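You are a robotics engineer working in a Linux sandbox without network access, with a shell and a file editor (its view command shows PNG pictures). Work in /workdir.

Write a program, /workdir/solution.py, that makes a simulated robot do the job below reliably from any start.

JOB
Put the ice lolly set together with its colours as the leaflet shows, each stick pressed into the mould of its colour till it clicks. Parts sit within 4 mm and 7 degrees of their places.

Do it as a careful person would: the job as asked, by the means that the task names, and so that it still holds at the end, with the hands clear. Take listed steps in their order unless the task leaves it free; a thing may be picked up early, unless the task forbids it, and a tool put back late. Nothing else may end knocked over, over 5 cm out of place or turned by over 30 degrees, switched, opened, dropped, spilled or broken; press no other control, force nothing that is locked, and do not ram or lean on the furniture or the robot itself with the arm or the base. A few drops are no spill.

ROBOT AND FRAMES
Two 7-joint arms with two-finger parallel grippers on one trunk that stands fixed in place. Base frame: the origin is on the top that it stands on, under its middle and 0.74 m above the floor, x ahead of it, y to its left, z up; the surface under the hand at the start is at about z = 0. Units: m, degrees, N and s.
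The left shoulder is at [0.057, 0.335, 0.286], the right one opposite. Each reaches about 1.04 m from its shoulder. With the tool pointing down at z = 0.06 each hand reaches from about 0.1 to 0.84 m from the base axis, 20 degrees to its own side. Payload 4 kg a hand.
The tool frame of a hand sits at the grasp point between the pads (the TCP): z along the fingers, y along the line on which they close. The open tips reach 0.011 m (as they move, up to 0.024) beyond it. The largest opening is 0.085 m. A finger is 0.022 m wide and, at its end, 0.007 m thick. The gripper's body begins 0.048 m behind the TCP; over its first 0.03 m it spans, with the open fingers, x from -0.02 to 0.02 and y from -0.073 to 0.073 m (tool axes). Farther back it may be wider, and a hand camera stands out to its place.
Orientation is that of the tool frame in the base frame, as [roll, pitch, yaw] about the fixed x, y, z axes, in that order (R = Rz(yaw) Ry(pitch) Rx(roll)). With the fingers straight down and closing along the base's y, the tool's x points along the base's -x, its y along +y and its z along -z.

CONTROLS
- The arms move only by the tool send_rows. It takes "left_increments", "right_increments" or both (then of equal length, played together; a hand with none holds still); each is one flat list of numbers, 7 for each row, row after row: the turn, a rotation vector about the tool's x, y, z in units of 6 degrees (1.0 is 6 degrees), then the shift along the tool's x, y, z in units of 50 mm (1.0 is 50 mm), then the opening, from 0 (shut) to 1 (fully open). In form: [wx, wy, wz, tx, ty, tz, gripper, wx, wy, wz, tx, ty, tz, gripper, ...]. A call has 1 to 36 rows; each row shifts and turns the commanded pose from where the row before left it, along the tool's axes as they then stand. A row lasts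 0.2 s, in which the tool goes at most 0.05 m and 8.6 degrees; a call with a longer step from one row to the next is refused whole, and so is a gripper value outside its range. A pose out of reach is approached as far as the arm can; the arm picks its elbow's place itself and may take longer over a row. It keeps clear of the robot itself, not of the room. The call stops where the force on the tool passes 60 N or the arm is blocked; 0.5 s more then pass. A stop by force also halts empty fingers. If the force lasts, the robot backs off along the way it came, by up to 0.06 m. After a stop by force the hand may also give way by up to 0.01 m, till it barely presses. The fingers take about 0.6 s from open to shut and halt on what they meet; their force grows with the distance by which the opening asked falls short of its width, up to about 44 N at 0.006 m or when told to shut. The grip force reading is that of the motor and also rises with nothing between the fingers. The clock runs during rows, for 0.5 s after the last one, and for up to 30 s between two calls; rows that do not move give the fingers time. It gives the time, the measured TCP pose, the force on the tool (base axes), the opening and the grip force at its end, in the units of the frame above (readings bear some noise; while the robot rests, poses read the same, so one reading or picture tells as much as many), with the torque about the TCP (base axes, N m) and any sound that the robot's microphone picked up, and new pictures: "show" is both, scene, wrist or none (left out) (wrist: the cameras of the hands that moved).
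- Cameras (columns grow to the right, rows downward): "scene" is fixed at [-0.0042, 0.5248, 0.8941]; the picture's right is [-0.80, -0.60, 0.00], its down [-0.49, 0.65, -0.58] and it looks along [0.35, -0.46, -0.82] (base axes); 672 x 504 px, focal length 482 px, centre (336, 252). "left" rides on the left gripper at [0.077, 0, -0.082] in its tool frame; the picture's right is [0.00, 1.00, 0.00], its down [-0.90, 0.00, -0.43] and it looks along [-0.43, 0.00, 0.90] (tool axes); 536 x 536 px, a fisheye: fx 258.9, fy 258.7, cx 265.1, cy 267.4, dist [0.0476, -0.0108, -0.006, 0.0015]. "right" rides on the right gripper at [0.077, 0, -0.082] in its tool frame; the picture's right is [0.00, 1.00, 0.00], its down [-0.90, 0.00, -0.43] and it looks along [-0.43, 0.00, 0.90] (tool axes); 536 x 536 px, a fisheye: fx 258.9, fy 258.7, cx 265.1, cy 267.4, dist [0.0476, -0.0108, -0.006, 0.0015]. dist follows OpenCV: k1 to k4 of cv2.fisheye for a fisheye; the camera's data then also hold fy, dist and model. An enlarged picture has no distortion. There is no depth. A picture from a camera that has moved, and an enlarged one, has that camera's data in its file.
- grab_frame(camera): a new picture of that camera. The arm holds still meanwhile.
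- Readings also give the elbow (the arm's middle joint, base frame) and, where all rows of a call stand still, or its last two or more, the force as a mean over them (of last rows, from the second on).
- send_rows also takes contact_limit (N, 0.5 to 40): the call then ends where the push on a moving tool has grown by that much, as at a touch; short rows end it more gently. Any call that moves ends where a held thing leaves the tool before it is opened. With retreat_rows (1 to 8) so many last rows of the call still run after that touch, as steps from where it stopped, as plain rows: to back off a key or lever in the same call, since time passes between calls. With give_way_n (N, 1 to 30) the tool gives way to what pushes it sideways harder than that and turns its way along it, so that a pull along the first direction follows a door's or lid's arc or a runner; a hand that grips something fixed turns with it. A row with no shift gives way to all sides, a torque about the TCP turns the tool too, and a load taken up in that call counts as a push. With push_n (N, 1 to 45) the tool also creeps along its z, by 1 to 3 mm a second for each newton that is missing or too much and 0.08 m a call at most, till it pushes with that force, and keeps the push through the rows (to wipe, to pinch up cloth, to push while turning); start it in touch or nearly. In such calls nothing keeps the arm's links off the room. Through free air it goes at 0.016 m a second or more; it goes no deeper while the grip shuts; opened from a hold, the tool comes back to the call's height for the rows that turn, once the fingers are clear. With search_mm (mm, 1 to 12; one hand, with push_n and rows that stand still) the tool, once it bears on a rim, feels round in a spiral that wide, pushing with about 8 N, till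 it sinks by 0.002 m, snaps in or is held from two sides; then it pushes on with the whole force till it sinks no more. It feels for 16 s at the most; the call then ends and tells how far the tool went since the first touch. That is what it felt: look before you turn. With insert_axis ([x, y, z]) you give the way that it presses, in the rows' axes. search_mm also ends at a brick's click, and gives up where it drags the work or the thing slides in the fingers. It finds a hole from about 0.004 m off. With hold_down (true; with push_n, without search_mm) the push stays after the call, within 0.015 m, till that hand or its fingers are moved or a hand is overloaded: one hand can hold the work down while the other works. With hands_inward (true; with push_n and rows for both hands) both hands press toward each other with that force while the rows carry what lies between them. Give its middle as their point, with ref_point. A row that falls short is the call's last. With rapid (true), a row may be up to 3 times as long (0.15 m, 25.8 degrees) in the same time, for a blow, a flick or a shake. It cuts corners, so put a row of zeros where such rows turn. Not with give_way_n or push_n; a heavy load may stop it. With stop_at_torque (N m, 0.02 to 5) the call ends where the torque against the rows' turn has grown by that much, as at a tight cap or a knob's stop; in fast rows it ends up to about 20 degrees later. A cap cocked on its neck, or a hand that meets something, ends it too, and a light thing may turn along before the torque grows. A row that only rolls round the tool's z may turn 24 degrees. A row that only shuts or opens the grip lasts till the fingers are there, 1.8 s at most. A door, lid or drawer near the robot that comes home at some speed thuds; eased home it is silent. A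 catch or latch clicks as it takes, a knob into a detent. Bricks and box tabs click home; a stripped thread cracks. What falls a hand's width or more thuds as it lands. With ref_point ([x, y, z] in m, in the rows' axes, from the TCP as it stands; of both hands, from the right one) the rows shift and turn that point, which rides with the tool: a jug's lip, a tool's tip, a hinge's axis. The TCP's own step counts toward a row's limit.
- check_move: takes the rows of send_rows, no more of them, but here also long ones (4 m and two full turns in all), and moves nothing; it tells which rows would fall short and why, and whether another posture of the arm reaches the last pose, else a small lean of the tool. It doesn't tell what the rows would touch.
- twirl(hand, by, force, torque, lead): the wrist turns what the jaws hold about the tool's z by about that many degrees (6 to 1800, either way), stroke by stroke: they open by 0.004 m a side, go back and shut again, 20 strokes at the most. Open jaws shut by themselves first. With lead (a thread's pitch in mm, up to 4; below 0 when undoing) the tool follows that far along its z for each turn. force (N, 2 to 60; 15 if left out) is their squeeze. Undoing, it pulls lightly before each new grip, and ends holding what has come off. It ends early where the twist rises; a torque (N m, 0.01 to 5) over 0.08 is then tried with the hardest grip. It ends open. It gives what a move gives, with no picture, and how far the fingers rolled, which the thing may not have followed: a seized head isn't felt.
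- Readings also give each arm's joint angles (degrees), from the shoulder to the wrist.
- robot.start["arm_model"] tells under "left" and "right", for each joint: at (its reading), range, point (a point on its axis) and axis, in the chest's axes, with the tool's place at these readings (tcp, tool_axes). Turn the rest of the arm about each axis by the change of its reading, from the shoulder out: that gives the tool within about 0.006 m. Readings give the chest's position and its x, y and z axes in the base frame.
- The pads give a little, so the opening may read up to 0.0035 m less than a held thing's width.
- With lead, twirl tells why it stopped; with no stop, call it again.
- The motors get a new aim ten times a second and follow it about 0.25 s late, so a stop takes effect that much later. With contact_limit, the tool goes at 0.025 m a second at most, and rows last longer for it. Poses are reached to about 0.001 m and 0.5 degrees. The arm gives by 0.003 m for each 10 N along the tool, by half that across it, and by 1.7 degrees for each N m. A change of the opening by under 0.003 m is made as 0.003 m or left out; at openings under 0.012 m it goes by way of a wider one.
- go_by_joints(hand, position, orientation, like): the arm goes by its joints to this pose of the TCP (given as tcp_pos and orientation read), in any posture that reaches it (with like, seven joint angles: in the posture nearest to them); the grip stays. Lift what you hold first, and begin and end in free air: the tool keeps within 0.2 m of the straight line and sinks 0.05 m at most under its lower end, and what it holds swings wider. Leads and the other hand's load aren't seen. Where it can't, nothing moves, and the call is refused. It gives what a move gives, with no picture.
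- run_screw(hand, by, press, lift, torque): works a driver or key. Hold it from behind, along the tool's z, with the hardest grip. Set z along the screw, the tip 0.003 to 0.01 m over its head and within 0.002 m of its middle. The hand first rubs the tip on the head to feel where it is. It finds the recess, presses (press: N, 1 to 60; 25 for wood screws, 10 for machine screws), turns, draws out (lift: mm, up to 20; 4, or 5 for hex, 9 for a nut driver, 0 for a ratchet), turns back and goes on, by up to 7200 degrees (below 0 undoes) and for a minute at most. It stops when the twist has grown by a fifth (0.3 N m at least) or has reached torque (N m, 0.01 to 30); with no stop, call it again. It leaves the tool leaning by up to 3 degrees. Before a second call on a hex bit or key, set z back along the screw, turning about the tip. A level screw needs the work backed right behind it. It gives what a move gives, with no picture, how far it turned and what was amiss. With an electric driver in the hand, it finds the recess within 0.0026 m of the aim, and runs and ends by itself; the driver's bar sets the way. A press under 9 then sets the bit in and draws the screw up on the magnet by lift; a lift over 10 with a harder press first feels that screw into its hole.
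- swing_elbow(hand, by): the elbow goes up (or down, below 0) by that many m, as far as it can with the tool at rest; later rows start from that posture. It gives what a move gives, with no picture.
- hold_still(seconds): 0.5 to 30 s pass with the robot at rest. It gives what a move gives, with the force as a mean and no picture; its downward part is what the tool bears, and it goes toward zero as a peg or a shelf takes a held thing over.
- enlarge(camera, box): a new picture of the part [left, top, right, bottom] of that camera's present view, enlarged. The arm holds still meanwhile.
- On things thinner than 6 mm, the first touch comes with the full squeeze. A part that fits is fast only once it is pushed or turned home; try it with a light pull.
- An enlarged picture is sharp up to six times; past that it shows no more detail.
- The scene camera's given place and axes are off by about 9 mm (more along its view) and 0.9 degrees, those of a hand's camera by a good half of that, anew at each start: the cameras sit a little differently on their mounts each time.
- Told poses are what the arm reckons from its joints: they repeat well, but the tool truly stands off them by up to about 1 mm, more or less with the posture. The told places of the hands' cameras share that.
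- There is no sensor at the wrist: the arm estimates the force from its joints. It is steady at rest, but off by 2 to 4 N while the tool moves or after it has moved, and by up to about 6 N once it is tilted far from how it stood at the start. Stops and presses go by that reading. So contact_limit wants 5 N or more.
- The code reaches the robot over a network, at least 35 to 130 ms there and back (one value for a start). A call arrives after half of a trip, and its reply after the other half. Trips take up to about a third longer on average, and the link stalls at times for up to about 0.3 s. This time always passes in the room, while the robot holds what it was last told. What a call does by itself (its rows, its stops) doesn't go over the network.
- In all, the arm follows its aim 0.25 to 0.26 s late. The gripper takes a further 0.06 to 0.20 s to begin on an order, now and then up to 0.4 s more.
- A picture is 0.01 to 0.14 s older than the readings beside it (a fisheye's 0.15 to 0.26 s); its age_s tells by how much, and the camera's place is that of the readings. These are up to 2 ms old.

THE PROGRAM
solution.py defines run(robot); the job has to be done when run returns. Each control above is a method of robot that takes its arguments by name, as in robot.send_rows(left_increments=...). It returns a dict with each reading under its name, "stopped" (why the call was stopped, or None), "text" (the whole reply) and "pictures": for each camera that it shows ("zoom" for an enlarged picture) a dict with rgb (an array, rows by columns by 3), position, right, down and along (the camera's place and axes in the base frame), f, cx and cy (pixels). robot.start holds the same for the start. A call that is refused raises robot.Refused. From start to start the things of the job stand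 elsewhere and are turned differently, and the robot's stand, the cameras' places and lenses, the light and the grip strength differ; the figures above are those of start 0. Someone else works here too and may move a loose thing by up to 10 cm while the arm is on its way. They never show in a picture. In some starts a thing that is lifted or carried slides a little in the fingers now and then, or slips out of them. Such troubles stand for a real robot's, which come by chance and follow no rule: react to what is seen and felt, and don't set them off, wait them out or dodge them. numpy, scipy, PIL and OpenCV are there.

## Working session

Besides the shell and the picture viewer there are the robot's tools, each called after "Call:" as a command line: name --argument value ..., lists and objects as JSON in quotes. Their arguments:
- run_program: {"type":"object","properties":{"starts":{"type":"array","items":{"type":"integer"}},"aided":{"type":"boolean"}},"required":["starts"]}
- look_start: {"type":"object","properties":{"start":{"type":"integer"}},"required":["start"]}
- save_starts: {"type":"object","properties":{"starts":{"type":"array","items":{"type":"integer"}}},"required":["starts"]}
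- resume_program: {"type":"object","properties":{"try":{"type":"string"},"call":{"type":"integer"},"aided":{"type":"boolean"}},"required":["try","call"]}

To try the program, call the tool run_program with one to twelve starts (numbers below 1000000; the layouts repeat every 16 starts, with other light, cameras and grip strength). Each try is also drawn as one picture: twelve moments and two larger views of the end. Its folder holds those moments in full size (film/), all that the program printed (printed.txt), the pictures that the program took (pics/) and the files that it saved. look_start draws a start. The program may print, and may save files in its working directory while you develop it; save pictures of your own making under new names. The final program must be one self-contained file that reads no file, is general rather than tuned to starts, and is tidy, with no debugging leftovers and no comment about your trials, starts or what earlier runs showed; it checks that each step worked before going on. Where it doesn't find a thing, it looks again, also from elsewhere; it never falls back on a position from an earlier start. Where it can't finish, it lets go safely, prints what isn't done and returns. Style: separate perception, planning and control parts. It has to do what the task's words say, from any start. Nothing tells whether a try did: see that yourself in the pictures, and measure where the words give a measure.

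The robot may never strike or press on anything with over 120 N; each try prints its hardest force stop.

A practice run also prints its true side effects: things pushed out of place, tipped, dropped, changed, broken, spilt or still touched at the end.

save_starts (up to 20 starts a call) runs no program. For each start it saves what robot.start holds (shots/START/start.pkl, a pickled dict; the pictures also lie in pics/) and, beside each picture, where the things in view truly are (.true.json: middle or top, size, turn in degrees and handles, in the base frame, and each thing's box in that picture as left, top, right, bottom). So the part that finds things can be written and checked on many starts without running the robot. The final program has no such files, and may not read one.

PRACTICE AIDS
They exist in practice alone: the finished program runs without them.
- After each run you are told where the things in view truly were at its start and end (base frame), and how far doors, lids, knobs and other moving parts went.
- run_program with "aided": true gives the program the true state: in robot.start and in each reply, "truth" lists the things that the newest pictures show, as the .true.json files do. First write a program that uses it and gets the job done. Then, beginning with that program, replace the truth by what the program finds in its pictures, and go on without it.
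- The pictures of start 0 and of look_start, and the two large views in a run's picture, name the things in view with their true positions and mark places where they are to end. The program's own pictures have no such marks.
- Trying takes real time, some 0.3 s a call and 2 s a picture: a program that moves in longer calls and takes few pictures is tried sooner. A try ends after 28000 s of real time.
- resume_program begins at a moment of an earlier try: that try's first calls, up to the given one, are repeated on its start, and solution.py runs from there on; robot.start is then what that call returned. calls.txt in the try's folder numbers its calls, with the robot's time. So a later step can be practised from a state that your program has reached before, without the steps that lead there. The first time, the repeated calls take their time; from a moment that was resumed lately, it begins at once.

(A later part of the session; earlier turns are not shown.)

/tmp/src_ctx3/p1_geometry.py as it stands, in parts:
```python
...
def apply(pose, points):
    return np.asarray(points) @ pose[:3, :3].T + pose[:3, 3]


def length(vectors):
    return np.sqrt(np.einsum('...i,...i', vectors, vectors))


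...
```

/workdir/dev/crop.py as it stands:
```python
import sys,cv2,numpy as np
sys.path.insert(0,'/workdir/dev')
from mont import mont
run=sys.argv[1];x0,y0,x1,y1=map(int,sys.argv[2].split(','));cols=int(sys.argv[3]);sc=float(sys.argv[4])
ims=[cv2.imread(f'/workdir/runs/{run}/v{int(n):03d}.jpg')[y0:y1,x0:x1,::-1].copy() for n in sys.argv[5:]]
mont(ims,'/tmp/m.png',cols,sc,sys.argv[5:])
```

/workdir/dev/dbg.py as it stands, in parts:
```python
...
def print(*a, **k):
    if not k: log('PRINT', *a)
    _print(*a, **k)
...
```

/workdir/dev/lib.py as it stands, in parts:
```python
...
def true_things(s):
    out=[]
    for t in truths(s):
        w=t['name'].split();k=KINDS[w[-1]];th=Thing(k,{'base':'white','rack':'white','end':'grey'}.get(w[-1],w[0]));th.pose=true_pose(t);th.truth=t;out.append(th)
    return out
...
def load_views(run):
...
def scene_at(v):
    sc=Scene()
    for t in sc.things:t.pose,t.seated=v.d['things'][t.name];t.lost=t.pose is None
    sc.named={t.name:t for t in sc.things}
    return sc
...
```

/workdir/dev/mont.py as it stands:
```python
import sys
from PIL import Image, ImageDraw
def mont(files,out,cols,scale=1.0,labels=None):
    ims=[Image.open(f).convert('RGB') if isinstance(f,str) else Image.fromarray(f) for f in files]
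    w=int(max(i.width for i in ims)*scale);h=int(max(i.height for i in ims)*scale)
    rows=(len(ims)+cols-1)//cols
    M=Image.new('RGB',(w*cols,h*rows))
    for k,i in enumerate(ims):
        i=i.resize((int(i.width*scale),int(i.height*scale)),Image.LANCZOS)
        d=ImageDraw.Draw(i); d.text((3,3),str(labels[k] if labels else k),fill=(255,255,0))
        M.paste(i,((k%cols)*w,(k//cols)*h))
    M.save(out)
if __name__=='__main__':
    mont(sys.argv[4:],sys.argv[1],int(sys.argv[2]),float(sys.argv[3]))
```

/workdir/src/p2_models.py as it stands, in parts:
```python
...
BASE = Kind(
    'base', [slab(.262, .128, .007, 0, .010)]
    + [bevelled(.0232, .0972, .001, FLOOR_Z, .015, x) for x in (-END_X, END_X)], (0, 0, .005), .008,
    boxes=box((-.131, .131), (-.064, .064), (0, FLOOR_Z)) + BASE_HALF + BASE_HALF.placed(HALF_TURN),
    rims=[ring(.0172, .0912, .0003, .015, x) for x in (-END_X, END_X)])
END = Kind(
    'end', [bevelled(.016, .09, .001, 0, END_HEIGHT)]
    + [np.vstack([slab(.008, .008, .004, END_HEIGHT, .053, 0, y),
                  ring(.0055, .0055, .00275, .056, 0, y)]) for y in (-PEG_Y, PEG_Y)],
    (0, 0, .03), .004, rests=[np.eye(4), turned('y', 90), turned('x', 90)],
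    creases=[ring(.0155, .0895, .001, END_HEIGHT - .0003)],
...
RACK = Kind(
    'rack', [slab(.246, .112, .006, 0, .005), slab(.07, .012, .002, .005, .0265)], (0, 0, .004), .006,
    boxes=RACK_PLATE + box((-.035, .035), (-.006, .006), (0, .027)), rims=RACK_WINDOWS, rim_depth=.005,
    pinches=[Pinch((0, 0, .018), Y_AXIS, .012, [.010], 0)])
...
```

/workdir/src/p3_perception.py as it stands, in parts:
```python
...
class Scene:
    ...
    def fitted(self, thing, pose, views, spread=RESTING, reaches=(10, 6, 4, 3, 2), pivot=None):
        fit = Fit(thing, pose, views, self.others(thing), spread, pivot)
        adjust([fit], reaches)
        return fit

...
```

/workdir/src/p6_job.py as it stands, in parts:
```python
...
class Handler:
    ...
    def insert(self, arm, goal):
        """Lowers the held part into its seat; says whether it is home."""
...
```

Call:
run_program --starts '[0,3,10]'

```text
start 0: the program ran to its end; ended at 460 s after 412 calls; force stops 0; side effects: ly end1 is still touched; picture: runs/015_start0/film.png
truly, at the start (base frame, m): lolly stand base middle [0.321, 0.125, 0.008], turned -105.0 degrees; stand end middle [0.471, 0.056, 0.028], turned -3.0 degrees; stand end middle [0.471, 0.185, 0.028], turned 16.0 degrees; mould rack middle [0.32, -0.218, 0.014], turned -92.0 degrees; red lolly mould middle [0.274, 0.368, 0.04], turned -70.0 degrees; orange lolly mould middle [0.383, 0.509, 0.04], turned 22.0 degrees; yellow lolly mould middle [0.289, 0.492, 0.04], turned -119.0 degrees; green lolly mould middle [0.537, 0.265, 0.04], turned -167.0 degrees; blue lolly mould middle [0.467, 0.476, 0.04], turned -29.0 degrees; purple lolly mould middle [0.402, 0.385, 0.04], turned -117.0 degrees; red lolly stick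 middle [0.585, 0.101, 0.018], turned -147.0 degrees; orange lolly stick middle [0.205, -0.151, 0.018], turned -54.0 degrees; yellow lolly stick middle [0.443, -0.35, 0.018], turned -126.0 degrees; green lolly stick middle [0.504, -0.05, 0.018], turned -124.0 degrees; blue lolly stick middle [0.594, -0.303, 0.018], turned -159.0 degrees; purple lolly stick middle [0.591, -0.151, 0.018], turned 67.0 degrees
truly, at the end (base frame, m): lolly stand base middle [0.32, 0.11, 0.008], turned -105.0 degrees; stand end middle [0.208, -0.586, 0.377], turned -150.0 degrees; stand end middle [0.35, 0.219, 0.033], turned 75.0 degrees; mould rack middle [0.32, -0.218, 0.014], turned -92.0 degrees; red lolly mould middle [0.274, 0.368, 0.04], turned -70.0 degrees; orange lolly mould middle [0.383, 0.509, 0.04], turned 22.0 degrees; yellow lolly mould middle [0.289, 0.492, 0.04], turned -119.0 degrees; green lolly mould middle [0.537, 0.265, 0.04], turned -167.0 degrees; blue lolly mould middle [0.467, 0.476, 0.04], turned -29.0 degrees; purple lolly mould middle [0.402, 0.385, 0.04], turned -117.0 degrees; red lolly stick middle [0.585, 0.101, 0.018], turned -147.0 degrees; orange lolly stick middle [0.205, -0.151, 0.018], turned -54.0 degrees; yellow lolly stick middle [0.443, -0.35, 0.018], turned -126.0 degrees; green lolly stick middle [0.504, -0.05, 0.018], turned -124.0 degrees; blue lolly stick middle [0.594, -0.303, 0.018], turned -159.0 degrees; purple lolly stick middle [0.591, -0.151, 0.018], turned 67.0 degrees
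Trying again: the first end does not sit in its place.
Trying again: the second end does not sit in its place.
Trying again: the second end did not go home.
Trying again: the second end does not sit in its place.
Trying again: the second end did not go home.
Trying again: the second end does not sit in its place.
Trying again: the second end did not go home.
Trying again: the second end does not sit in its place.
Trying again: the second end does not sit in its place.
Trying again: the second end did not go home.
Trying again: the second end did not go home.
Giving up: the second end keeps going wrong.
Not done: rack, red mould, orange mould, yellow mould, green mould, blue mould, purple mould, red stick, orange stick, yellow stick, green stick, blue stick, purple stick, second end.

start 3: the program ran to its end; ended at 3600 s after 1428 calls; force stops 0; side effects: none; picture: runs/015_start3/film.png
truly, at the start (base frame, m): lolly stand base middle [0.319, 0.091, 0.008], turned -85.0 degrees; stand end middle [0.468, 0.206, 0.028], turned 122.0 degrees; stand end middle [0.47, 0.092, 0.028], turned 148.0 degrees; mould rack middle [0.266, -0.225, 0.014], turned 72.0 degrees; red lolly mould middle [0.249, 0.349, 0.04], turned -112.0 degrees; orange lolly mould middle [0.461, 0.354, 0.04], turned 180.0 degrees; yellow lolly mould middle [0.473, -0.006, 0.04], turned -30.0 degrees; green lolly mould middle [0.528, 0.394, 0.04], turned 22.0 degrees; blue lolly mould middle [0.367, 0.305, 0.04], turned -3.0 degrees; purple lolly mould middle [0.399, 0.42, 0.04], turned 45.0 degrees; red lolly stick middle [0.418, -0.374, 0.018], turned -166.0 degrees; orange lolly stick middle [0.57, -0.085, 0.018], turned 174.0 degrees; yellow lolly stick middle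 [0.701, -0.214, 0.018], turned -90.0 degrees; green lolly stick middle [0.571, -0.227, 0.018], turned -20.0 degrees; blue lolly stick middle [0.531, -0.34, 0.018], turned 78.0 degrees; purple lolly stick middle [0.573, 0.151, 0.018], turned -151.0 degrees
truly, at the end (base frame, m): lolly stand base middle [0.315, 0.089, 0.008], turned -84.0 degrees; stand end middle [0.302, 0.2, 0.033], turned 96.0 degrees; stand end middle [0.326, -0.022, 0.033], turned 96.0 degrees; mould rack middle [0.315, 0.089, 0.065], turned 96.0 degrees; red lolly mould middle [0.342, 0.157, 0.045], turned -84.0 degrees; orange lolly mould middle [0.349, 0.092, 0.045], turned 96.0 degrees; yellow lolly mould middle [0.356, 0.027, 0.045], turned -84.0 degrees; green lolly mould middle [0.528, 0.394, 0.04], turned 22.0 degrees; blue lolly mould middle [0.28, 0.084, 0.046], turned -84.0 degrees; purple lolly mould middle [0.399, 0.42, 0.04], turned 45.0 degrees; red lolly stick middle [0.418, -0.374, 0.018], turned -166.0 degrees; orange lolly stick middle [0.57, -0.085, 0.018], turned 174.0 degrees; yellow lolly stick middle [0.701, -0.214, 0.018], turned -90.0 degrees; green lolly stick middle [0.571, -0.227, 0.018], turned -20.0 degrees; blue lolly stick middle [0.531, -0.34, 0.018], turned 78.0 degrees; purple lolly stick middle [0.573, 0.151, 0.018], turned -151.0 degrees
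Trying again: the first end does not sit in its place.
Trying again: the first end does not sit in its place.
Trying again: the second end does not sit in its place.
Trying again: the second end did not go home.
Trying again: the orange mould does not sit in its place.
Trying again: the red mould does not sit in its place.
Trying again: the blue mould did not go home.
Trying again: the rack is not where it was.
Trying again: the blue mould does not sit in its place.
Trying again: the blue mould is nowhere to be seen.
Trying again: the blue mould is nowhere to be seen.
Trying again: the blue mould is nowhere to be seen.
Trying again: the blue mould is nowhere to be seen.
Trying again: the blue mould is nowhere to be seen.
Trying again: the blue mould is nowhere to be seen.
Trying again: the blue mould is nowhere to be seen.
Trying again: the blue mould is nowhere to be seen.
Trying again: the blue mould is nowhere to be seen.
Trying again: the blue mould is nowhere to be seen.
Trying again: the blue mould is nowhere to be seen.
Trying again: the blue mould is nowhere to be seen.
Giving up: the blue mould keeps going wrong.
Not done: green mould, blue mould, purple mould, red stick, orange stick, yellow stick, green stick, blue stick, purple stick.

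start 10: the program ran to its end; ended at 1031 s after 648 calls; force stops 4, the hardest at 82 N; side effects: ly mould green is still touched; picture: runs/015_start10/film.png
truly, at the start (base frame, m): lolly stand base middle [0.228, 0.18, 0.008], turned -98.0 degrees; stand end middle [0.459, 0.366, 0.028], turned 145.0 degrees; stand end middle [0.343, 0.084, 0.028], turned 7.0 degrees; mould rack middle [0.195, -0.133, 0.014], turned 120.0 degrees; red lolly mould middle [0.365, 0.527, 0.04], turned 68.0 degrees; orange lolly mould middle [0.476, 0.543, 0.04], turned 175.0 degrees; yellow lolly mould middle [0.358, 0.243, 0.04], turned 102.0 degrees; green lolly mould middle [0.523, 0.462, 0.04], turned -19.0 degrees; blue lolly mould middle [0.565, 0.275, 0.04], turned 71.0 degrees; purple lolly mould middle [0.482, 0.218, 0.04], turned 104.0 degrees; red lolly stick middle [0.562, -0.073, 0.018], turned 159.0 degrees; orange lolly stick middle [0.405, -0.23, 0.018], turned -117.0 degrees; yellow lolly stick middle [0.508, -0.242, 0.018], turned 130.0 degrees; green lolly stick middle [0.425, 0.048, 0.018], turned 7.0 degrees; blue lolly stick middle [0.545, 0.067, 0.018], turned 74.0 degrees; purple lolly stick middle [0.663, -0.157, 0.018], turned 95.0 degrees
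truly, at the end (base frame, m): lolly stand base middle [0.23, 0.182, 0.008], turned -99.0 degrees; stand end middle [0.248, 0.293, 0.033], turned 81.0 degrees; stand end middle [0.213, 0.071, 0.033], turned 81.0 degrees; mould rack middle [0.231, 0.182, 0.065], turned 81.0 degrees; red lolly mould middle [0.272, 0.243, 0.046], turned 81.0 degrees; orange lolly mould middle [0.262, 0.178, 0.045], turned 81.0 degrees; yellow lolly mould middle [0.251, 0.113, 0.045], turned 81.0 degrees; green lolly mould middle [0.211, -0.591, 0.358], turned 120.0 degrees; blue lolly mould middle [0.196, 0.188, 0.045], turned 81.0 degrees; purple lolly mould middle [0.482, 0.218, 0.04], turned 104.0 degrees; red lolly stick middle [0.562, -0.073, 0.018], turned 159.0 degrees; orange lolly stick middle [0.405, -0.23, 0.018], turned -117.0 degrees; yellow lolly stick middle [0.508, -0.242, 0.018], turned 130.0 degrees; green lolly stick middle [0.425, 0.048, 0.018], turned 7.0 degrees; blue lolly stick middle [0.545, 0.067, 0.018], turned 74.0 degrees; purple lolly stick middle [0.663, -0.157, 0.018], turned 95.0 degrees
Trying again: the first end does not sit in its place.
Trying again: the left arm does not get where it should.
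Trying again: the left arm does not get where it should.
Trying again: the orange stick is not where it was.
Trying again: the red mould is not where it was.
Trying again: the red mould is not where it was.
Trying again: the red mould is not where it was.
Trying again: the green mould slipped out of the left hand.
Trying again: the green mould did not go home.
Trying again: the green mould did not go home.
Trying again: the green mould did not go home.
Trying again: the green mould did not go home.
Trying again: the green mould did not go home.
Trying again: the green mould did not go home.
Trying again: the green mould did not go home.
Trying again: the green mould did not go home.
Trying again: the green mould did not go home.
Trying again: the green mould did not go home.
Trying again: the green mould did not go home.
Trying again: the green mould did not go home.
Giving up: the green mould keeps going wrong.
Not done: green mould, purple mould, red stick, orange stick, yellow stick, green stick, blue stick, purple stick.
```

```bash
cd /workdir; grep -v "best\|calib" runs/015_start0/log.txt | cut -c1-190 | head -60
```

```text
   67 LOCATE orange mould
   67 PLAN #26 first end ('1.1', 'right p0 lean0 pen0', None, 'right p0 lean0 pen0') 0.2s
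  105    refit first end v14 q0.92 f0.97 n296 (470.0 184.4 -0.1|0.1 0.0 15.9) shift [-0.6 -1.5 -0.1  0.1  0.   0.   0. ] 
  107    refit first end v16 q0.71 f0.65 n620 (470.5 184.3 -0.1|0.1 0.0 15.8) shift [ 0.5 -0.1 -0.1  0.1  0.  -0.1 -0.2] 
  113    #40 send r {'contact_limit': 6.0} [470.7 184.5  45.7] F [-0.8 -1.1 -0.1] w38.4 
  116 PLAN #42 first end ('0.7', None, None, 'right p0 lean0 pen0') 0.1s
  119    held first end v18 q0.87 f0.91 n329 (348.9 234.8 124.6|1.2 -0.1 74.2) shift [-0.4 -0.4  0.5 -0.1  1.4  0.6 -0.1] 
  119    refit base v18 q0.94 f0.99 n320 (321.1 125.4 -0.2|0.1 0.1 -105.1) shift [ 0.7 -1.  -0.1  0.  -0.  -0.1  0.1] 
  124    held first end v20 q0.79 f0.81 n351 (350.5 233.6 28.7|0.3 0.4 75.0) shift [ 0.1  0.2  0.   0.5  0.2  0.  -0.1] 
  124    refit base v20 q0.86 f0.82 n306 (321.9 125.3 -0.3|0.1 0.0 -105.0) shift [ 0.8 -0.1 -0.3  0.  -0.1  0.1 -0.4] 
  127   insert (351.2 234.2 21.0|0.0 0.0 75.0) goal (350.8 233.5 5.0|0.0 0.0 75.0)
  131    #56 send r {'contact_limit': 6.0} [350.5 233.3  51.4] F [-2.3  1.1  1.5] w16.0 row 14 : 
  131   inserted True [-0.1 -0.5  0.1]
  133    refit base v22 q0.90 f0.90 n398 (320.9 125.4 0.2|0.1 0.1 -105.0) shift [-1.   0.1  0.2  0.  -0.1 -0.1 -0.2] 
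  133    seated first end v22 q0.82 f0.90 n301 (347.0 233.3 8.8|-2.7 -0.2 -104.7) shift [-1.6 -0.5  3.8  0.5  2.6  0.4  0.2] 
  133 PRINT Trying again: the first end does not sit in its place.
  133 PLAN #60 first end ('0.9', 'right p0 lean3 pen0', None, 'right p0 lean0 pen0') 0.2s
  136    refit first end v24 q0.86 f0.90 n293 (347.3 234.0 8.7|-3.9 0.4 -104.6) shift [ 0.9  0.2 -0.2  0.9  1.1  0.1 -0.3] 
  138    refit first end v26 q0.85 f0.89 n620 (347.2 232.8 8.5|-3.9 -1.5 -105.3) shift [ 0.1 -0.3 -0.1 -1.8  0.4 -0.7 -0.1] 
  143    #73 send r {'contact_limit': 6.0} [350.2 233.8  53.8] F [-0.2  1.4  2.2] w37.5 
  146 PLAN #75 first end ('0.6', None, None, 'right p0 lean0 pen0') 0.1s
  148    held first end v28 q0.84 f0.86 n317 (353.5 233.2 122.2|2.4 1.0 -104.8) shift [-1.3  0.   3.2 -1.  -2.5 -0.1 -0.3] 
  148    refit base v28 q0.89 f0.84 n333 (320.9 124.6 -0.0|-0.0 -0.1 -105.0) shift [-0.1 -0.8 -0.  -0.   0.   0.1  0.1] 
  152    held first end v30 q0.84 f0.89 n317 (349.9 232.5 27.5|-0.3 -0.4 -104.7) shift [-0.5  0.1  0.7  0.2  0.3 -0.1 -0.2] 
  152    refit base v30 q0.93 f0.97 n316 (321.3 125.1 -0.4|0.1 0.1 -104.9) shift [ 0.4  0.5 -0.4  0.  -0.1  0.1  0.2] 
  156   insert (348.9 233.2 21.2|-0.1 -0.1 -104.7) goal (350.0 233.3 5.0|0.0 0.0 -104.9)
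  158    #90 send r {'contact_limit': 8} [341.5 221.   64.2] F [ 0.9 -0.6  0.3] w16.0 
  159    #91 send r {'contact_limit': 8} [341.9 220.9  64.6] F [-0.8  0.2 -0.4] w16.0 
  160    #92 send r {'contact_limit': 8} [341.  219.8  64.4] F [-0.5 -0.4  1.1] w16.0 
  161    #93 send r {'contact_limit': 8} [339.6 218.7  65.6] F [1.8 1.8 1.1] w16.0 
  162    #94 send r {'contact_limit': 8} [339.3 217.7  63.9] F [-0.4  0.5  1.5] w16.0 
  162    #95 send r {'contact_limit': 8} [339.4 218.1  63.7] F [-0.7  0.6  1.1] w16.0 
  165    #96 send r {'contact_limit': 8} [341.  231.7  65. ] F [ 0.7 -0.3  0.3] w16.0 
  166    #97 send r {'contact_limit': 8} [341.5 233.8  64.7] F [ 0.3 -2.5  0.4] w16.0 
  168    #98 send r {'contact_limit': 8} [342.6 232.5  64.1] F [ 0.1 -0.9  0.9] w16.0 
  169    #99 send r {'contact_limit': 8} [343.  232.6  58.9] F [-2.3 -0.9  1.3] w16.0 
  170    #100 send r {'contact_limit': 8} [342.8 233.4  59.1] F [-0.9  0.9 -0.5] w16.0 
  170    #101 send r {'contact_limit': 8} [342.4 232.6  59.5] F [-1.5 -0.3  1.2] w16.0 
  172    #102 send r {'contact_limit': 8} [346.1 232.3  56.1] F [-0.3 -1.1  0. ] w16.0 
  172    #103 send r {'contact_limit': 8} [346.  232.4  55. ] F [-0.4 -1.2  1.4] w16.0 
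  173    #104 send r {'contact_limit': 8} [346.  232.4  55. ] F [-1.  -1.6  0.4] w16.0 
  175    #105 send r {'contact_limit': 6.0} [346.5 232.2  54.6] F [-1.1 -1.5  1. ] w16.0 row 3 : 
  175   inserted True [-2.2 -2.2  0.2]
  177    refit base v32 q0.93 f0.95 n405 (319.3 123.0 0.2|0.1 0.1 -104.3) shift [-2.  -2.1  0.2  0.  -0.1  0.5 -0.1] 
  177    seated first end v32 q0.80 f0.89 n295 (344.9 230.5 6.9|-3.3 -2.0 -105.0) shift [-0.2 -0.4  1.8 -1.1  3.7 -0.7  0.3] 
  177 PLAN #109 second end ('0.8', 'right p0 lean0 pen0', None, 'right p0 lean0 pen0') 0.1s
  182    refit second end v34 q0.88 f0.92 n295 (470.1 55.8 -0.0|0.1 0.0 -3.1) shift [-0.3 -1.3 -0.   0.1 -0.  -0.1  0.1] 
  186    refit second end v36 q0.90 f0.93 n619 (470.0 55.7 -0.2|0.1 0.0 -3.1) shift [-0.  -0.1 -0.2  0.1  0.  -0.   0.1] 
  190    #122 send r {'contact_limit': 6.0} [469.9  56.   45.9] F [0.2 0.  1.9] w37.5 
  193 PLAN #124 second end ('0.6', None, None, 'right p0 lean0 pen0') 0.1s
  197    held second end v38 q0.83 f0.89 n335 (290.0 14.0 125.0|1.5 0.2 75.8) shift [ 0.  -0.7 -0.4  0.3  1.4 -0.3 -0.3] 
  197    refit base v38 q0.92 f0.96 n283 (319.7 122.3 0.1|0.0 -0.0 -104.5) shift [ 0.5 -0.6  0.1 -0.  -0.  -0.1  0.2] 
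  201    held second end v40 q0.84 f0.85 n327 (292.0 14.3 28.5|0.2 0.2 75.3) shift [-0.3 -0.4  0.4  0.1  0.1 -0.  -0.3] 
  201    refit base v40 q0.90 f0.91 n293 (320.0 121.8 0.0|0.1 0.0 -104.7) shift [ 0.3 -0.5  0.   0.  -0.1 -0.2 -0.2] 
  205   insert (291.3 13.3 21.4|0.1 0.0 75.1) goal (291.7 13.5 5.0|0.0 0.0 75.3)
  208    #138 send r {'contact_limit': 6.0} [291.9  14.1  51.8] F [-1.   0.1  0.5] w16.0 row 14 : 
  208   inserted True [ 0.4 -0.2  0.6]
  211    refit base v42 q0.92 f0.93 n357 (319.1 122.3 0.2|0.1 -0.1 -104.4) shift [-1.   0.5  0.2 -0.1 -0.1  0.3 -0.1] 
  211    seated second end v42 q0.82 f0.89 n303 (285.6 15.7 11.7|-5.5 1.0 -104.5) shift [-3.   0.7  6.5  2.4  5.1 -0.   0.1] 
  211 PRINT Trying again: the second end does not sit in its place.
```

```bash
cd /workdir; python dev/crop.py 015_start0 0,0,1072,1072 2 0.6 21 22 41 42
```

```text
(no output)
```

View /tmp/m.png

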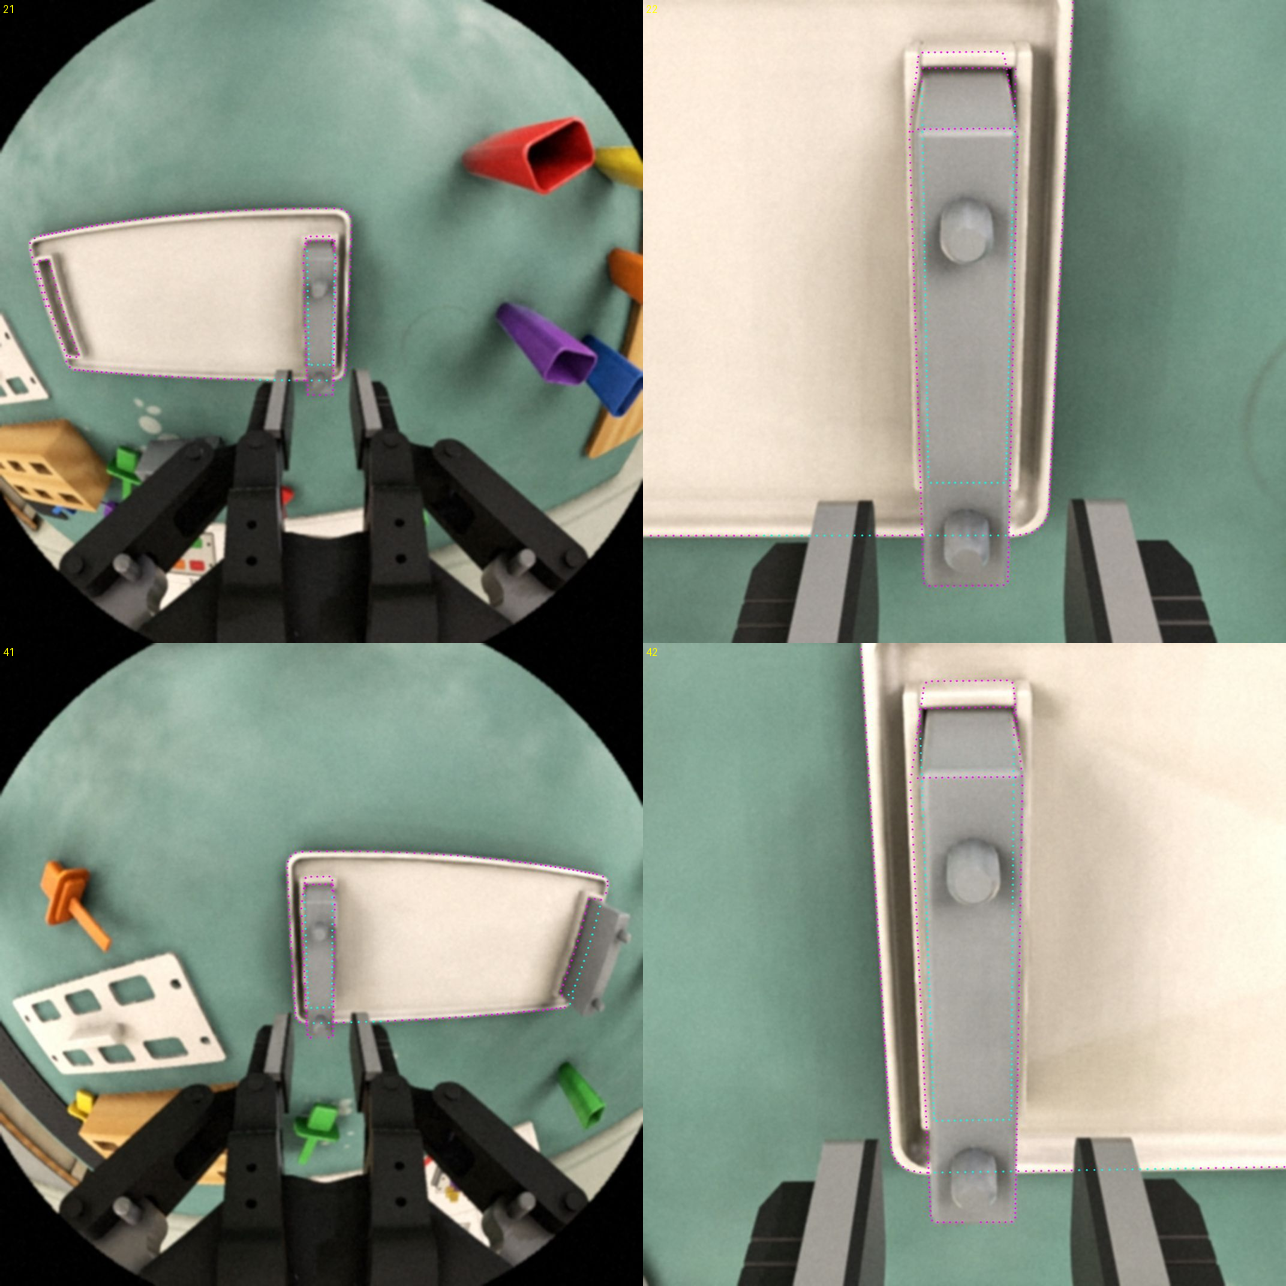

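```bash
cd /workdir; grep -v "best\|calib" runs/015_start3/log.txt | cut -c1-150 | awk '/PLAN.*rack/{f=1} f' | grep -v "refit \(base\|rack\)\|look_at" | sed 's/shift.*//; s/{.contact_limit.: 6.0}//' | head -110
```

```text
  280 PLAN #219 rack ('0.9', 'left p0 lean0 pen0', None, 'left p0 lean0 pen0') 0.0s
  302    #234 send l  [ 267.  -221.8   32.6] F [ 1.1 -2.1  1.2] w34.4 
  305 PLAN #236 rack ('0.3', None, None, 'left p0 lean0 pen0') 0.0s
  310    held rack v72 q0.91 f0.94 n484 (318.5 88.3 169.4|0.0 -0.4 95.4) 
  315    held rack v73 q0.90 f0.94 n488 (317.7 91.1 75.4|0.3 0.1 95.4) 
  316   insert (318.0 91.9 67.1|-0.0 -0.2 95.4) goal (317.7 91.7 50.0|0.0 0.0 95.5)
  318    #249 send l  [316.9  92.4  89.6] F [-0.9 -3.   2.7] w12.0 row 5 : 
  323    #250 send l {'push_n': 10, 'search_mm': 4} [317.4  93.5  83.9] F [ 0.4 -2.3  1. ] w12.0 row 2 : it sank and bears again, or is held from two 
  324    #251 send l  [317.4  93.4  83.9] F [ 0.7 -1.5  0.8] w12.0 row 2 : 
  324   inserted True [0.8 0.1 1.1]
  326    seated rack v75 q0.93 f0.94 n934 (318.3 92.9 51.2|-0.2 -0.0 -85.0) 
  326 PLAN #255 orange mould ('2.1', 'left p1 lean0 pen0', None, 'left p1 lean0 pen0') 0.1s
  331    refit orange mould v77 q0.87 f0.76 n405 (460.9 356.9 -0.3|-0.2 -0.0 179.5) 
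  333    refit orange mould v79 q0.89 f0.85 n896 (460.9 357.1 -0.2|-0.4 -0.0 179.5) 
  336    #265 send l  [460.3 356.3  82.8] F [1.1 0.  0.6] w67.6 
  340 PLAN #267 orange mould ('0.7', None, None, 'left p1 lean0 pen0') 0.1s
  343    held orange mould v81 q0.81 f0.76 n536 (349.9 96.7 124.0|-0.1 0.3 95.7) 
  347    held orange mould v83 q0.77 f0.73 n530 (353.1 95.0 68.1|-0.5 0.5 94.5) 
  350   insert (351.8 95.7 61.1|-0.2 -0.3 95.0) goal (351.8 96.0 5.0|0.0 0.0 95.1)
  354    #281 send l  [351.1  94.5  96.7] F [ 1.5 -0.3 -0.7] w45.6 row 15 : 
  371    #282 send l {'push_n': 10, 'search_mm': 4} [350.8  95.1  86.2] F [1.  0.5 7.5] w45.6 
  372    #283 send l  [350.6  94.9  86.2] F [-0.8 -0.8  9.5] w45.6 
  372   inserted True [-0.4  1.3 -3.6]
  375    seated orange mould v85 q0.87 f0.91 n337 (341.0 95.9 5.2|-6.4 -0.2 -84.3) 
  375 PRINT Trying again: the orange mould does not sit in its place.
  375 PLAN #287 orange mould ('2.0', 'left p1 lean6 pen0', None, 'left p1 lean0 pen0') 0.1s
  379    refit orange mould v87 q0.89 f0.95 n330 (341.0 95.9 5.5|-6.2 -0.1 -84.2) 
  382    refit orange mould v89 q0.90 f0.91 n723 (341.5 95.7 4.9|-6.0 -0.3 -84.2) 
  384    #297 send l  [349.6  96.6  86.4] F [ 0.5 -1.   0.2] w67.3 
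  388 PLAN #299 orange mould ('0.7', None, None, 'left p1 lean0 pen0') 0.1s
  391    held orange mould v91 q0.84 f0.79 n539 (348.3 96.1 125.8|0.3 -0.7 -84.3) 
  395    held orange mould v93 q0.79 f0.72 n531 (349.4 95.9 68.9|-0.3 -0.8 -84.8) 
  398   insert (349.4 96.3 60.7|0.2 -0.2 -84.3) goal (349.0 96.3 5.0|0.0 0.0 -84.2)
  402    #313 send l  [347.1  94.3  86.1] F [ 0.9 -0.2  3.1] w45.6 row 15 : 
  402   inserted True [-0.5  0.5 -0.5]
  404    seated orange mould v95 q0.87 f0.92 n332 (345.5 97.0 5.0|-0.7 0.6 -84.4) 
  404 PLAN #317 red mould ('2.1', 'right p0 lean15 pen0', None, 'right p0 lean15 pen0') 0.1s
  421    refit red mould v97 q0.85 f0.91 n389 (250.0 347.7 0.1|-0.0 -0.0 67.9) 
  424    refit red mould v99 q0.87 f0.84 n856 (250.1 347.7 -0.0|-0.0 -0.1 68.0) 
  429    #333 send r  [249.4 343.9  83.9] F [ 1.9 -1.8 -1.5] w48.1 
  432 PLAN #335 red mould ('1.3', None, None, 'right p0 lean15 pen0') 0.1s
  436    held red mould v101 q0.64 f0.61 n527 (340.5 162.3 124.4|0.1 0.2 96.5) 
  441    held red mould v103 q0.65 f0.57 n533 (340.9 158.2 68.5|-0.2 0.2 96.2) 
  446   insert (339.7 158.9 60.4|0.0 -0.4 96.1) goal (340.0 158.4 5.0|0.0 0.0 96.0)
  449    #349 send r  [340.4 154.5  88.9] F [ 1.  -2.   2.2] w25.6 
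  449   inserted True [ 0.   0.3 -1.1]
  452    seated red mould v105 q0.00 f0.89 n395 (341.3 159.9 5.2|1.1 0.3 -84.6) 
  452 PRINT Trying again: the red mould does not sit in its place.
  452 LOCATE red mould
  458 PLAN #358 red mould ('1.1', 'right p0 lean1 pen0', None, 'right p0 lean0 pen0') 0.1s
  461    refit red mould v109 q0.83 f0.94 n353 (339.3 160.9 5.1|0.2 -0.9 95.6) 
  464    refit red mould v111 q0.88 f0.93 n753 (339.1 161.3 5.5|0.4 -1.2 95.5) 
  469    #371 send r  [339.6 159.3  90.1] F [ 0.6 -1.3 -1.1] w47.1 
  472 PLAN #373 red mould ('0.5', None, None, 'right p0 lean0 pen0') 0.1s
  473    held red mould v113 q0.64 f0.67 n513 (340.3 156.9 124.5|-0.6 0.7 96.4) 
  476    held red mould v115 q0.71 f0.73 n473 (339.7 157.5 67.8|0.1 0.4 95.8) 
  479   insert (340.5 158.5 60.6|-0.2 0.1 95.8) goal (340.2 158.6 5.0|0.0 0.0 96.0)
  483    #385 send r  [339.4 158.8  90.1] F [ 2.5 -1.8  4.4] w25.6 
  483   inserted True [-0.1 -0.3 -1.1]
  485    seated red mould v117 q0.88 f0.97 n359 (338.2 160.6 5.1|-0.3 1.0 -84.2) 
  485 PLAN #389 yellow mould ('0.8', 'right p0 lean0 pen0', None, 'right p0 lean0 pen0') 0.1s
  491    refit yellow mould v119 q0.86 f0.91 n398 (472.6 -6.3 -0.2|-0.0 0.0 149.8) 
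  493    refit yellow mould v121 q0.73 f0.77 n851 (472.8 -6.8 -1.0|0.0 0.1 150.0) 
  498    #401 send r  [472.4  -7.   83.4] F [ 0.8 -0.5 -0.8] w48.1 
  501 PLAN #403 yellow mould ('0.6', None, None, 'right p0 lean0 pen0') 0.1s
  505    held yellow mould v123 q0.72 f0.68 n513 (353.7 26.5 124.9|-0.0 0.1 95.8) 
  509    held yellow mould v125 q0.73 f0.72 n513 (353.6 28.3 69.1|-0.0 0.1 95.9) 
  510   insert (353.8 27.6 61.1|-0.1 0.1 95.9) goal (353.5 27.5 5.0|0.0 0.0 96.0)
  514    #414 send r  [353.7  28.4  88.5] F [ 2.  -2.2 -0.5] w25.6 row 16 : 
  514   inserted True [ 0.4 -0.1 -0.8]
  517    seated yellow mould v127 q0.83 f0.92 n353 (354.4 30.4 5.6|0.6 1.4 -83.4) 
  517 PLAN #418 blue mould ('2.0', 'left p1 lean0 pen0', None, 'left p1 lean0 pen0') 0.1s
  530    refit blue mould v129 q0.81 f0.75 n405 (367.2 307.6 -0.3|-0.2 -0.0 176.6) 
  532    refit blue mould v131 q0.80 f0.82 n896 (367.2 307.9 -0.3|-0.4 -0.0 176.5) 
  537    #432 send l  [367.7 306.5  81.8] F [0.5 0.1 1.4] w67.3 
  540 PLAN #434 blue mould ('0.8', None, None, 'left p1 lean0 pen0') 0.1s
  546    held blue mould v133 q0.75 f0.70 n518 (285.1 87.9 122.2|-1.6 -0.3 95.9) 
  550    held blue mould v135 q0.74 f0.70 n518 (284.3 89.7 67.9|-1.2 0.3 95.8) 
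  553   insert (282.1 88.8 60.9|0.0 0.1 95.8) goal (282.0 89.2 5.0|0.0 0.0 95.8)
  555    #450 send l  [279.3  86.8 137.4] F [ 1.4 -0.5  2.1] w45.6 row 4 : 
  572    #451 send l {'push_n': 10, 'search_mm': 4} [277.6  82.  133.4] F [-1.5  0.8  4.6] w45.6 
  573    #452 send l  [277.   82.  127.9] F [-0.9 -1.   1.8] w45.6 row 4 : 
  573   inserted False [-2.5 -5.  36.6]
  576 PRINT Trying again: the blue mould did not go home.
  576 PLAN #453 blue mould ('0.6', None, None, 'left p1 lean2 pen0') 0.1s
  578    DOUBT rack v136 q0.24 f0.26 n284 (314.4 92.6 50.0|-0.0 -0.0 -81.8) 
  578 PRINT Trying again: the rack is not where it was.
  578 LOCATE rack
  599 PLAN #468 blue mould ('0.8', None, None, 'left p1 lean2 pen0') 0.1s
  614    held blue mould v143 q0.76 f0.69 n519 (254.0 82.0 130.3|11.1 0.0 95.6) 
  618    held blue mould v145 q0.81 f0.81 n539 (270.9 86.1 68.6|0.4 -0.4 95.6) 
  622   insert (271.6 85.2 61.3|-0.1 0.2 95.8) goal (271.9 85.7 5.0|0.0 0.0 95.6)
  626    #484 send l  [270.8  84.1  87.9] F [ 2.1 -0.7 -0.2] w45.6 row 16 : 
  626   inserted True [1.2 0.7 0.9]
  628    seated blue mould v147 q0.17 f0.23 n320 (281.5 86.9 -1.5|1.7 -0.1 -82.5) 
  628 PRINT Trying again: the blue mould does not sit in its place.
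  628 LOCATE blue mould
  893 PRINT Trying again: the blue mould is nowhere to be seen.
  893 LOCATE blue mould
 1136 PRINT Trying again: the blue mould is nowhere to be seen.
 1136 LOCATE blue mould
 1390 PRINT Trying again: the blue mould is nowhere to be seen.
 1390 LOCATE blue mould
 1651 PRINT Trying again: the blue mould is nowhere to be seen.
 1651 LOCATE blue mould
 1894 PRINT Trying again: the blue mould is nowhere to be seen.
 1894 LOCATE blue mould
 2132 PRINT Trying again: the blue mould is nowhere to be seen.
 2132 LOCATE blue mould
 2384 PRINT Trying again: the blue mould is nowhere to be seen.
```

```bash
cd /workdir; grep "refit rack\|best rack" runs/015_start3/log.txt | cut -c1-130 | sed -n '3,40p' | awk '{print $1,$4,$5,$6,$7,$8,$9,$10,$11,$12}' | tail -24; python dev/crop.py 015_start3 0,0,1072,1072 3 0.5 134 135 136 144 145 146
```

```text
297 v69 q0.90 f0.88 n1457 (267.6 -221.9 0.8|0.1 0.1 71.3)
343 v81 q0.94 f0.94 n575 (319.0 93.1 51.2|0.1 0.0 -84.9)
347 v83 q0.93 f0.96 n671 (319.0 93.1 50.7|0.0 0.1 -84.9)
375 v85 q0.94 f0.98 n630 (314.9 92.6 50.2|-0.0 0.1 -84.3)
391 v91 q0.93 f0.91 n574 (316.3 92.9 50.6|0.0 0.0 -84.1)
395 v93 q0.96 f0.97 n673 (316.2 92.9 51.5|0.1 0.1 -84.2)
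404 v95 q0.93 f0.94 n618 (314.6 92.9 50.5|0.0 0.1 -84.1)
436 v101 q0.88 f0.91 n326 (314.2 89.7 50.3|-0.0 0.0 -84.1)
441 v103 q0.87 f0.87 n269 (314.1 89.3 50.1|-0.0 0.0 -84.0)
452 v105 q0.84 f0.90 n352 (313.9 89.9 50.5|-0.0 0.0 -84.1)
473 v113 q0.85 f0.89 n400 (313.5 89.0 50.1|-0.0 -0.0 -84.0)
476 v115 q0.84 f0.98 n431 (314.2 89.6 50.4|-0.0 0.0 -84.0)
485 v117 q0.88 f0.96 n384 (313.8 89.7 50.3|-0.1 0.0 -84.0)
505 v123 q0.84 f0.90 n466 (313.8 89.8 51.0|-0.1 -0.0 -84.0)
509 v125 q0.86 f0.97 n500 (313.8 89.7 50.8|-0.1 0.0 -84.0)
517 v127 q0.85 f0.95 n507 (313.7 89.3 50.6|-0.1 -0.1 -83.9)
546 v133 q0.92 f0.94 n389 (314.9 93.2 50.4|-0.0 0.0 -84.2)
550 v135 q0.91 f0.95 n383 (314.8 92.5 50.3|-0.0 0.1 -84.2)
595 v139 q0.46 f0.42 n901 (304.6 87.4 50.3|-0.0 -0.0 95.9)
599 v141 q0.85 f0.80 n1871 (303.3 86.7 63.4|-15.5 -0.0 95.7)
614 v143 q0.55 f0.37 n323 (305.0 89.4 50.2|0.0 0.0 -84.4)
618 v145 q0.62 f0.51 n460 (304.7 88.9 50.2|-0.0 0.0 -84.4)
628 v147 q0.39 f0.43 n507 (305.9 89.9 50.6|0.0 0.0 -84.1)
```

View /tmp/m.png

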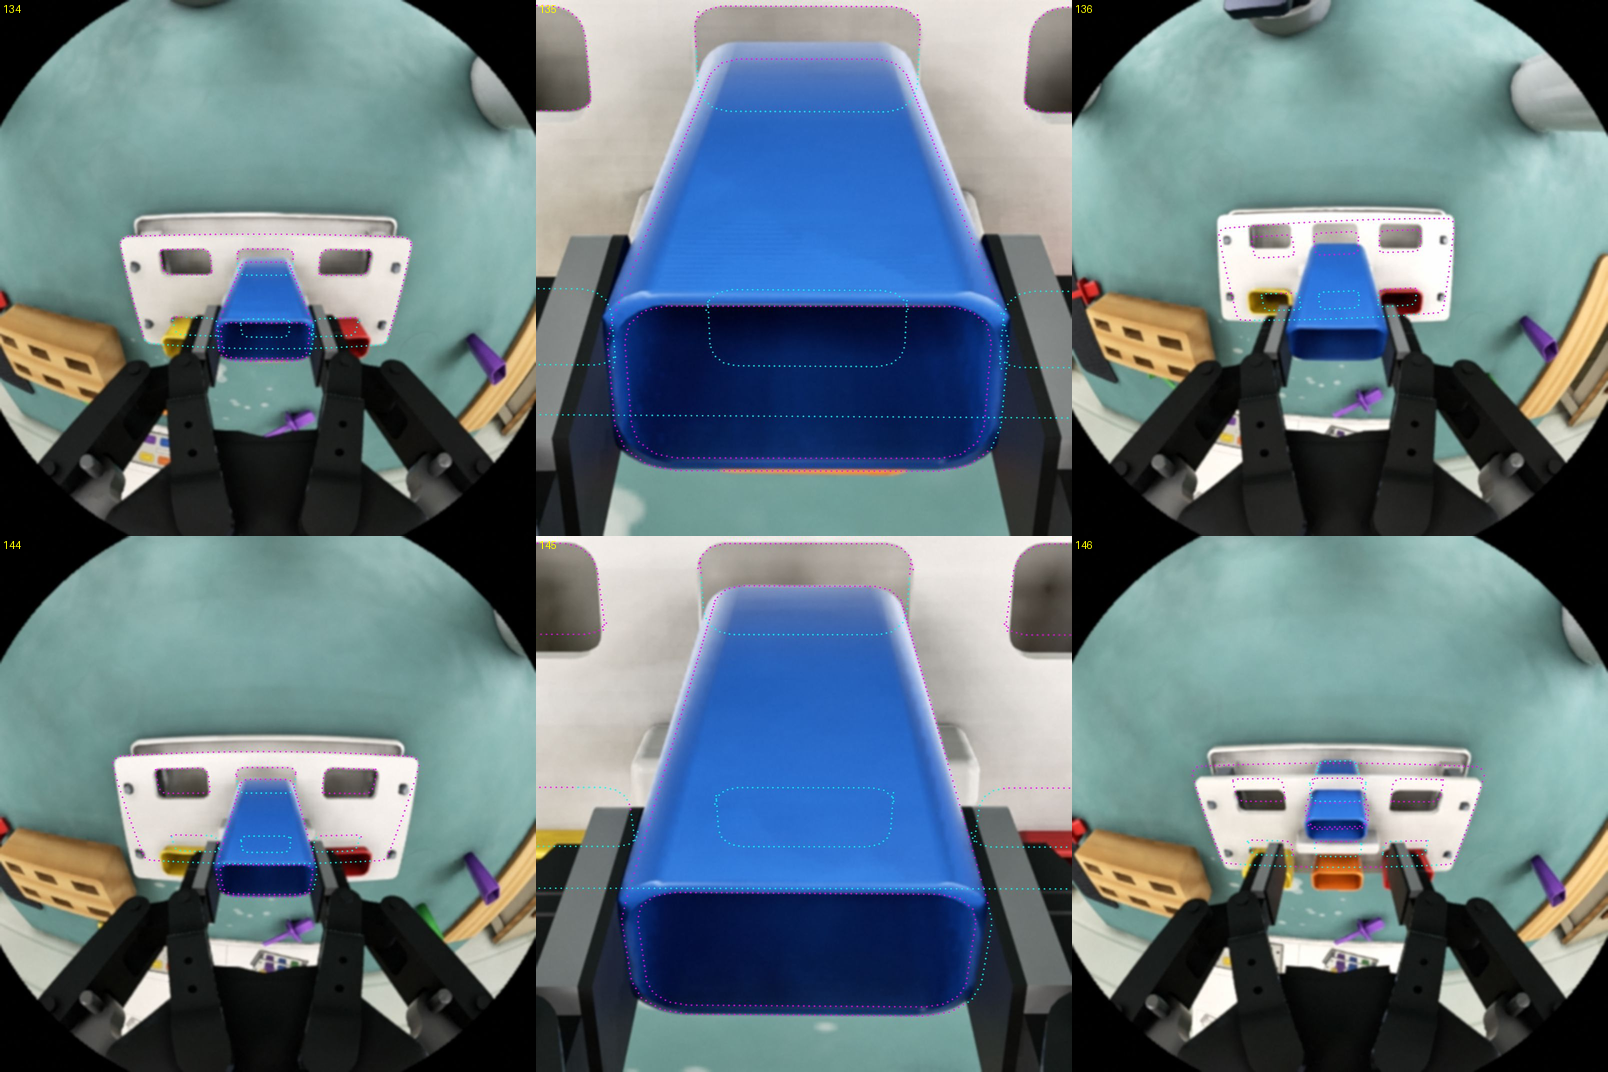

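```bash
cd /workdir; grep calib runs/015_start3/log.txt | tail -1; cat > /tmp/t20.py <<'E'
import sys;sys.path.insert(0,'/workdir/dev')
from lib import *
run=sys.argv[1];s=int(run.split('start')[1])
V=load_views(run);T=true_things(s);sc=scene_at(V[13])
import pickle
for h in ('left','right'):
    W=[v for v in V[1:13] if v.hand==h]
    print(h,W[0].mount.shift*U)
    for t in sc.parts:
        if t.kind in (BASE,RACK,END) :
            tr=min((x for x in T if x.kind is t.kind),key=lambda x:length(x.core-t.core))
            o=[]
            for v in W:
                f=sc.fitted(t,t.pose,[v])
                if f.quality>.6 and len(f.misses)>80: o.append('%s'%((apply(f.pose,t.kind.core)-tr.core)[:2]*1e3))
            print('  ',t.name,*o)
E
OMP_NUM_THREADS=1 python /tmp/t20.py 015_start3; grep "refit.*v[0-9]* q" runs/015_start3/log.txt | head -3 | cut -c1-120;  grep "PLAN" runs/015_start3/log.txt | head -3
```

```text
   67   calibrated [array([ 2.2,  5.5, -1.9,  0.1,  0.3, -0.4]), array([ 0.3, -0.5, -9.4,  0.5,  0.2,  0.1])]
left [ 0.3 -0.5 -9.4  0.5  0.2  0.1]
   base [-1.   3.2] [-0.9  3.2] [-0.7  3.2] [-0.1  2.9] [1.  2.8] [-2.   3.3]
   rack [0.2 3.4] [-0.5  2.4] [0.6 2.9] [-0.9  3.1]
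   first end
   second end
right [ 2.2  5.5 -1.9  0.1  0.3 -0.4]
   base [-2.1  1.1] [-0.6  1.7] [-2.1  0.6] [-1.9  0.9] [-1.1 -0.1] [-2.6  1.2]
   rack [-1.9  0.6] [-1.6  0.8] [-1.   0.8] [-1.3  0.7] [-1.4  0.1] [-1.3  0.8]
   first end
   second end
  106    refit first end v14 q0.85 f0.95 n296 (467.5 205.2 0.2|-0.0 -0.0 122.4) shift [-0.6 -1.7  0.2  0.  -0.   0.3  0.
  107    refit first end v16 q0.79 f0.81 n633 (467.5 205.0 0.2|-0.0 0.0 122.3) shift [ 0.  -0.3  0.2  0.  -0.1 -0.1 -0.2
  117    refit base v18 q0.92 f0.94 n310 (317.2 91.0 -0.1|0.0 0.0 -84.7) shift [-0.8 -1.9 -0.   0.1  0.  -0.1  0.3] 
   67 PLAN #26 first end ('1.2', 'right p0 lean0 pen0', None, 'right p0 lean0 pen0') 0.1s
  114 PLAN #39 first end ('0.5', None, None, 'right p0 lean0 pen0') 0.1s
  131 PLAN #57 first end ('0.7', 'right p0 lean3 pen0', None, 'right p0 lean0 pen0') 0.1s
```

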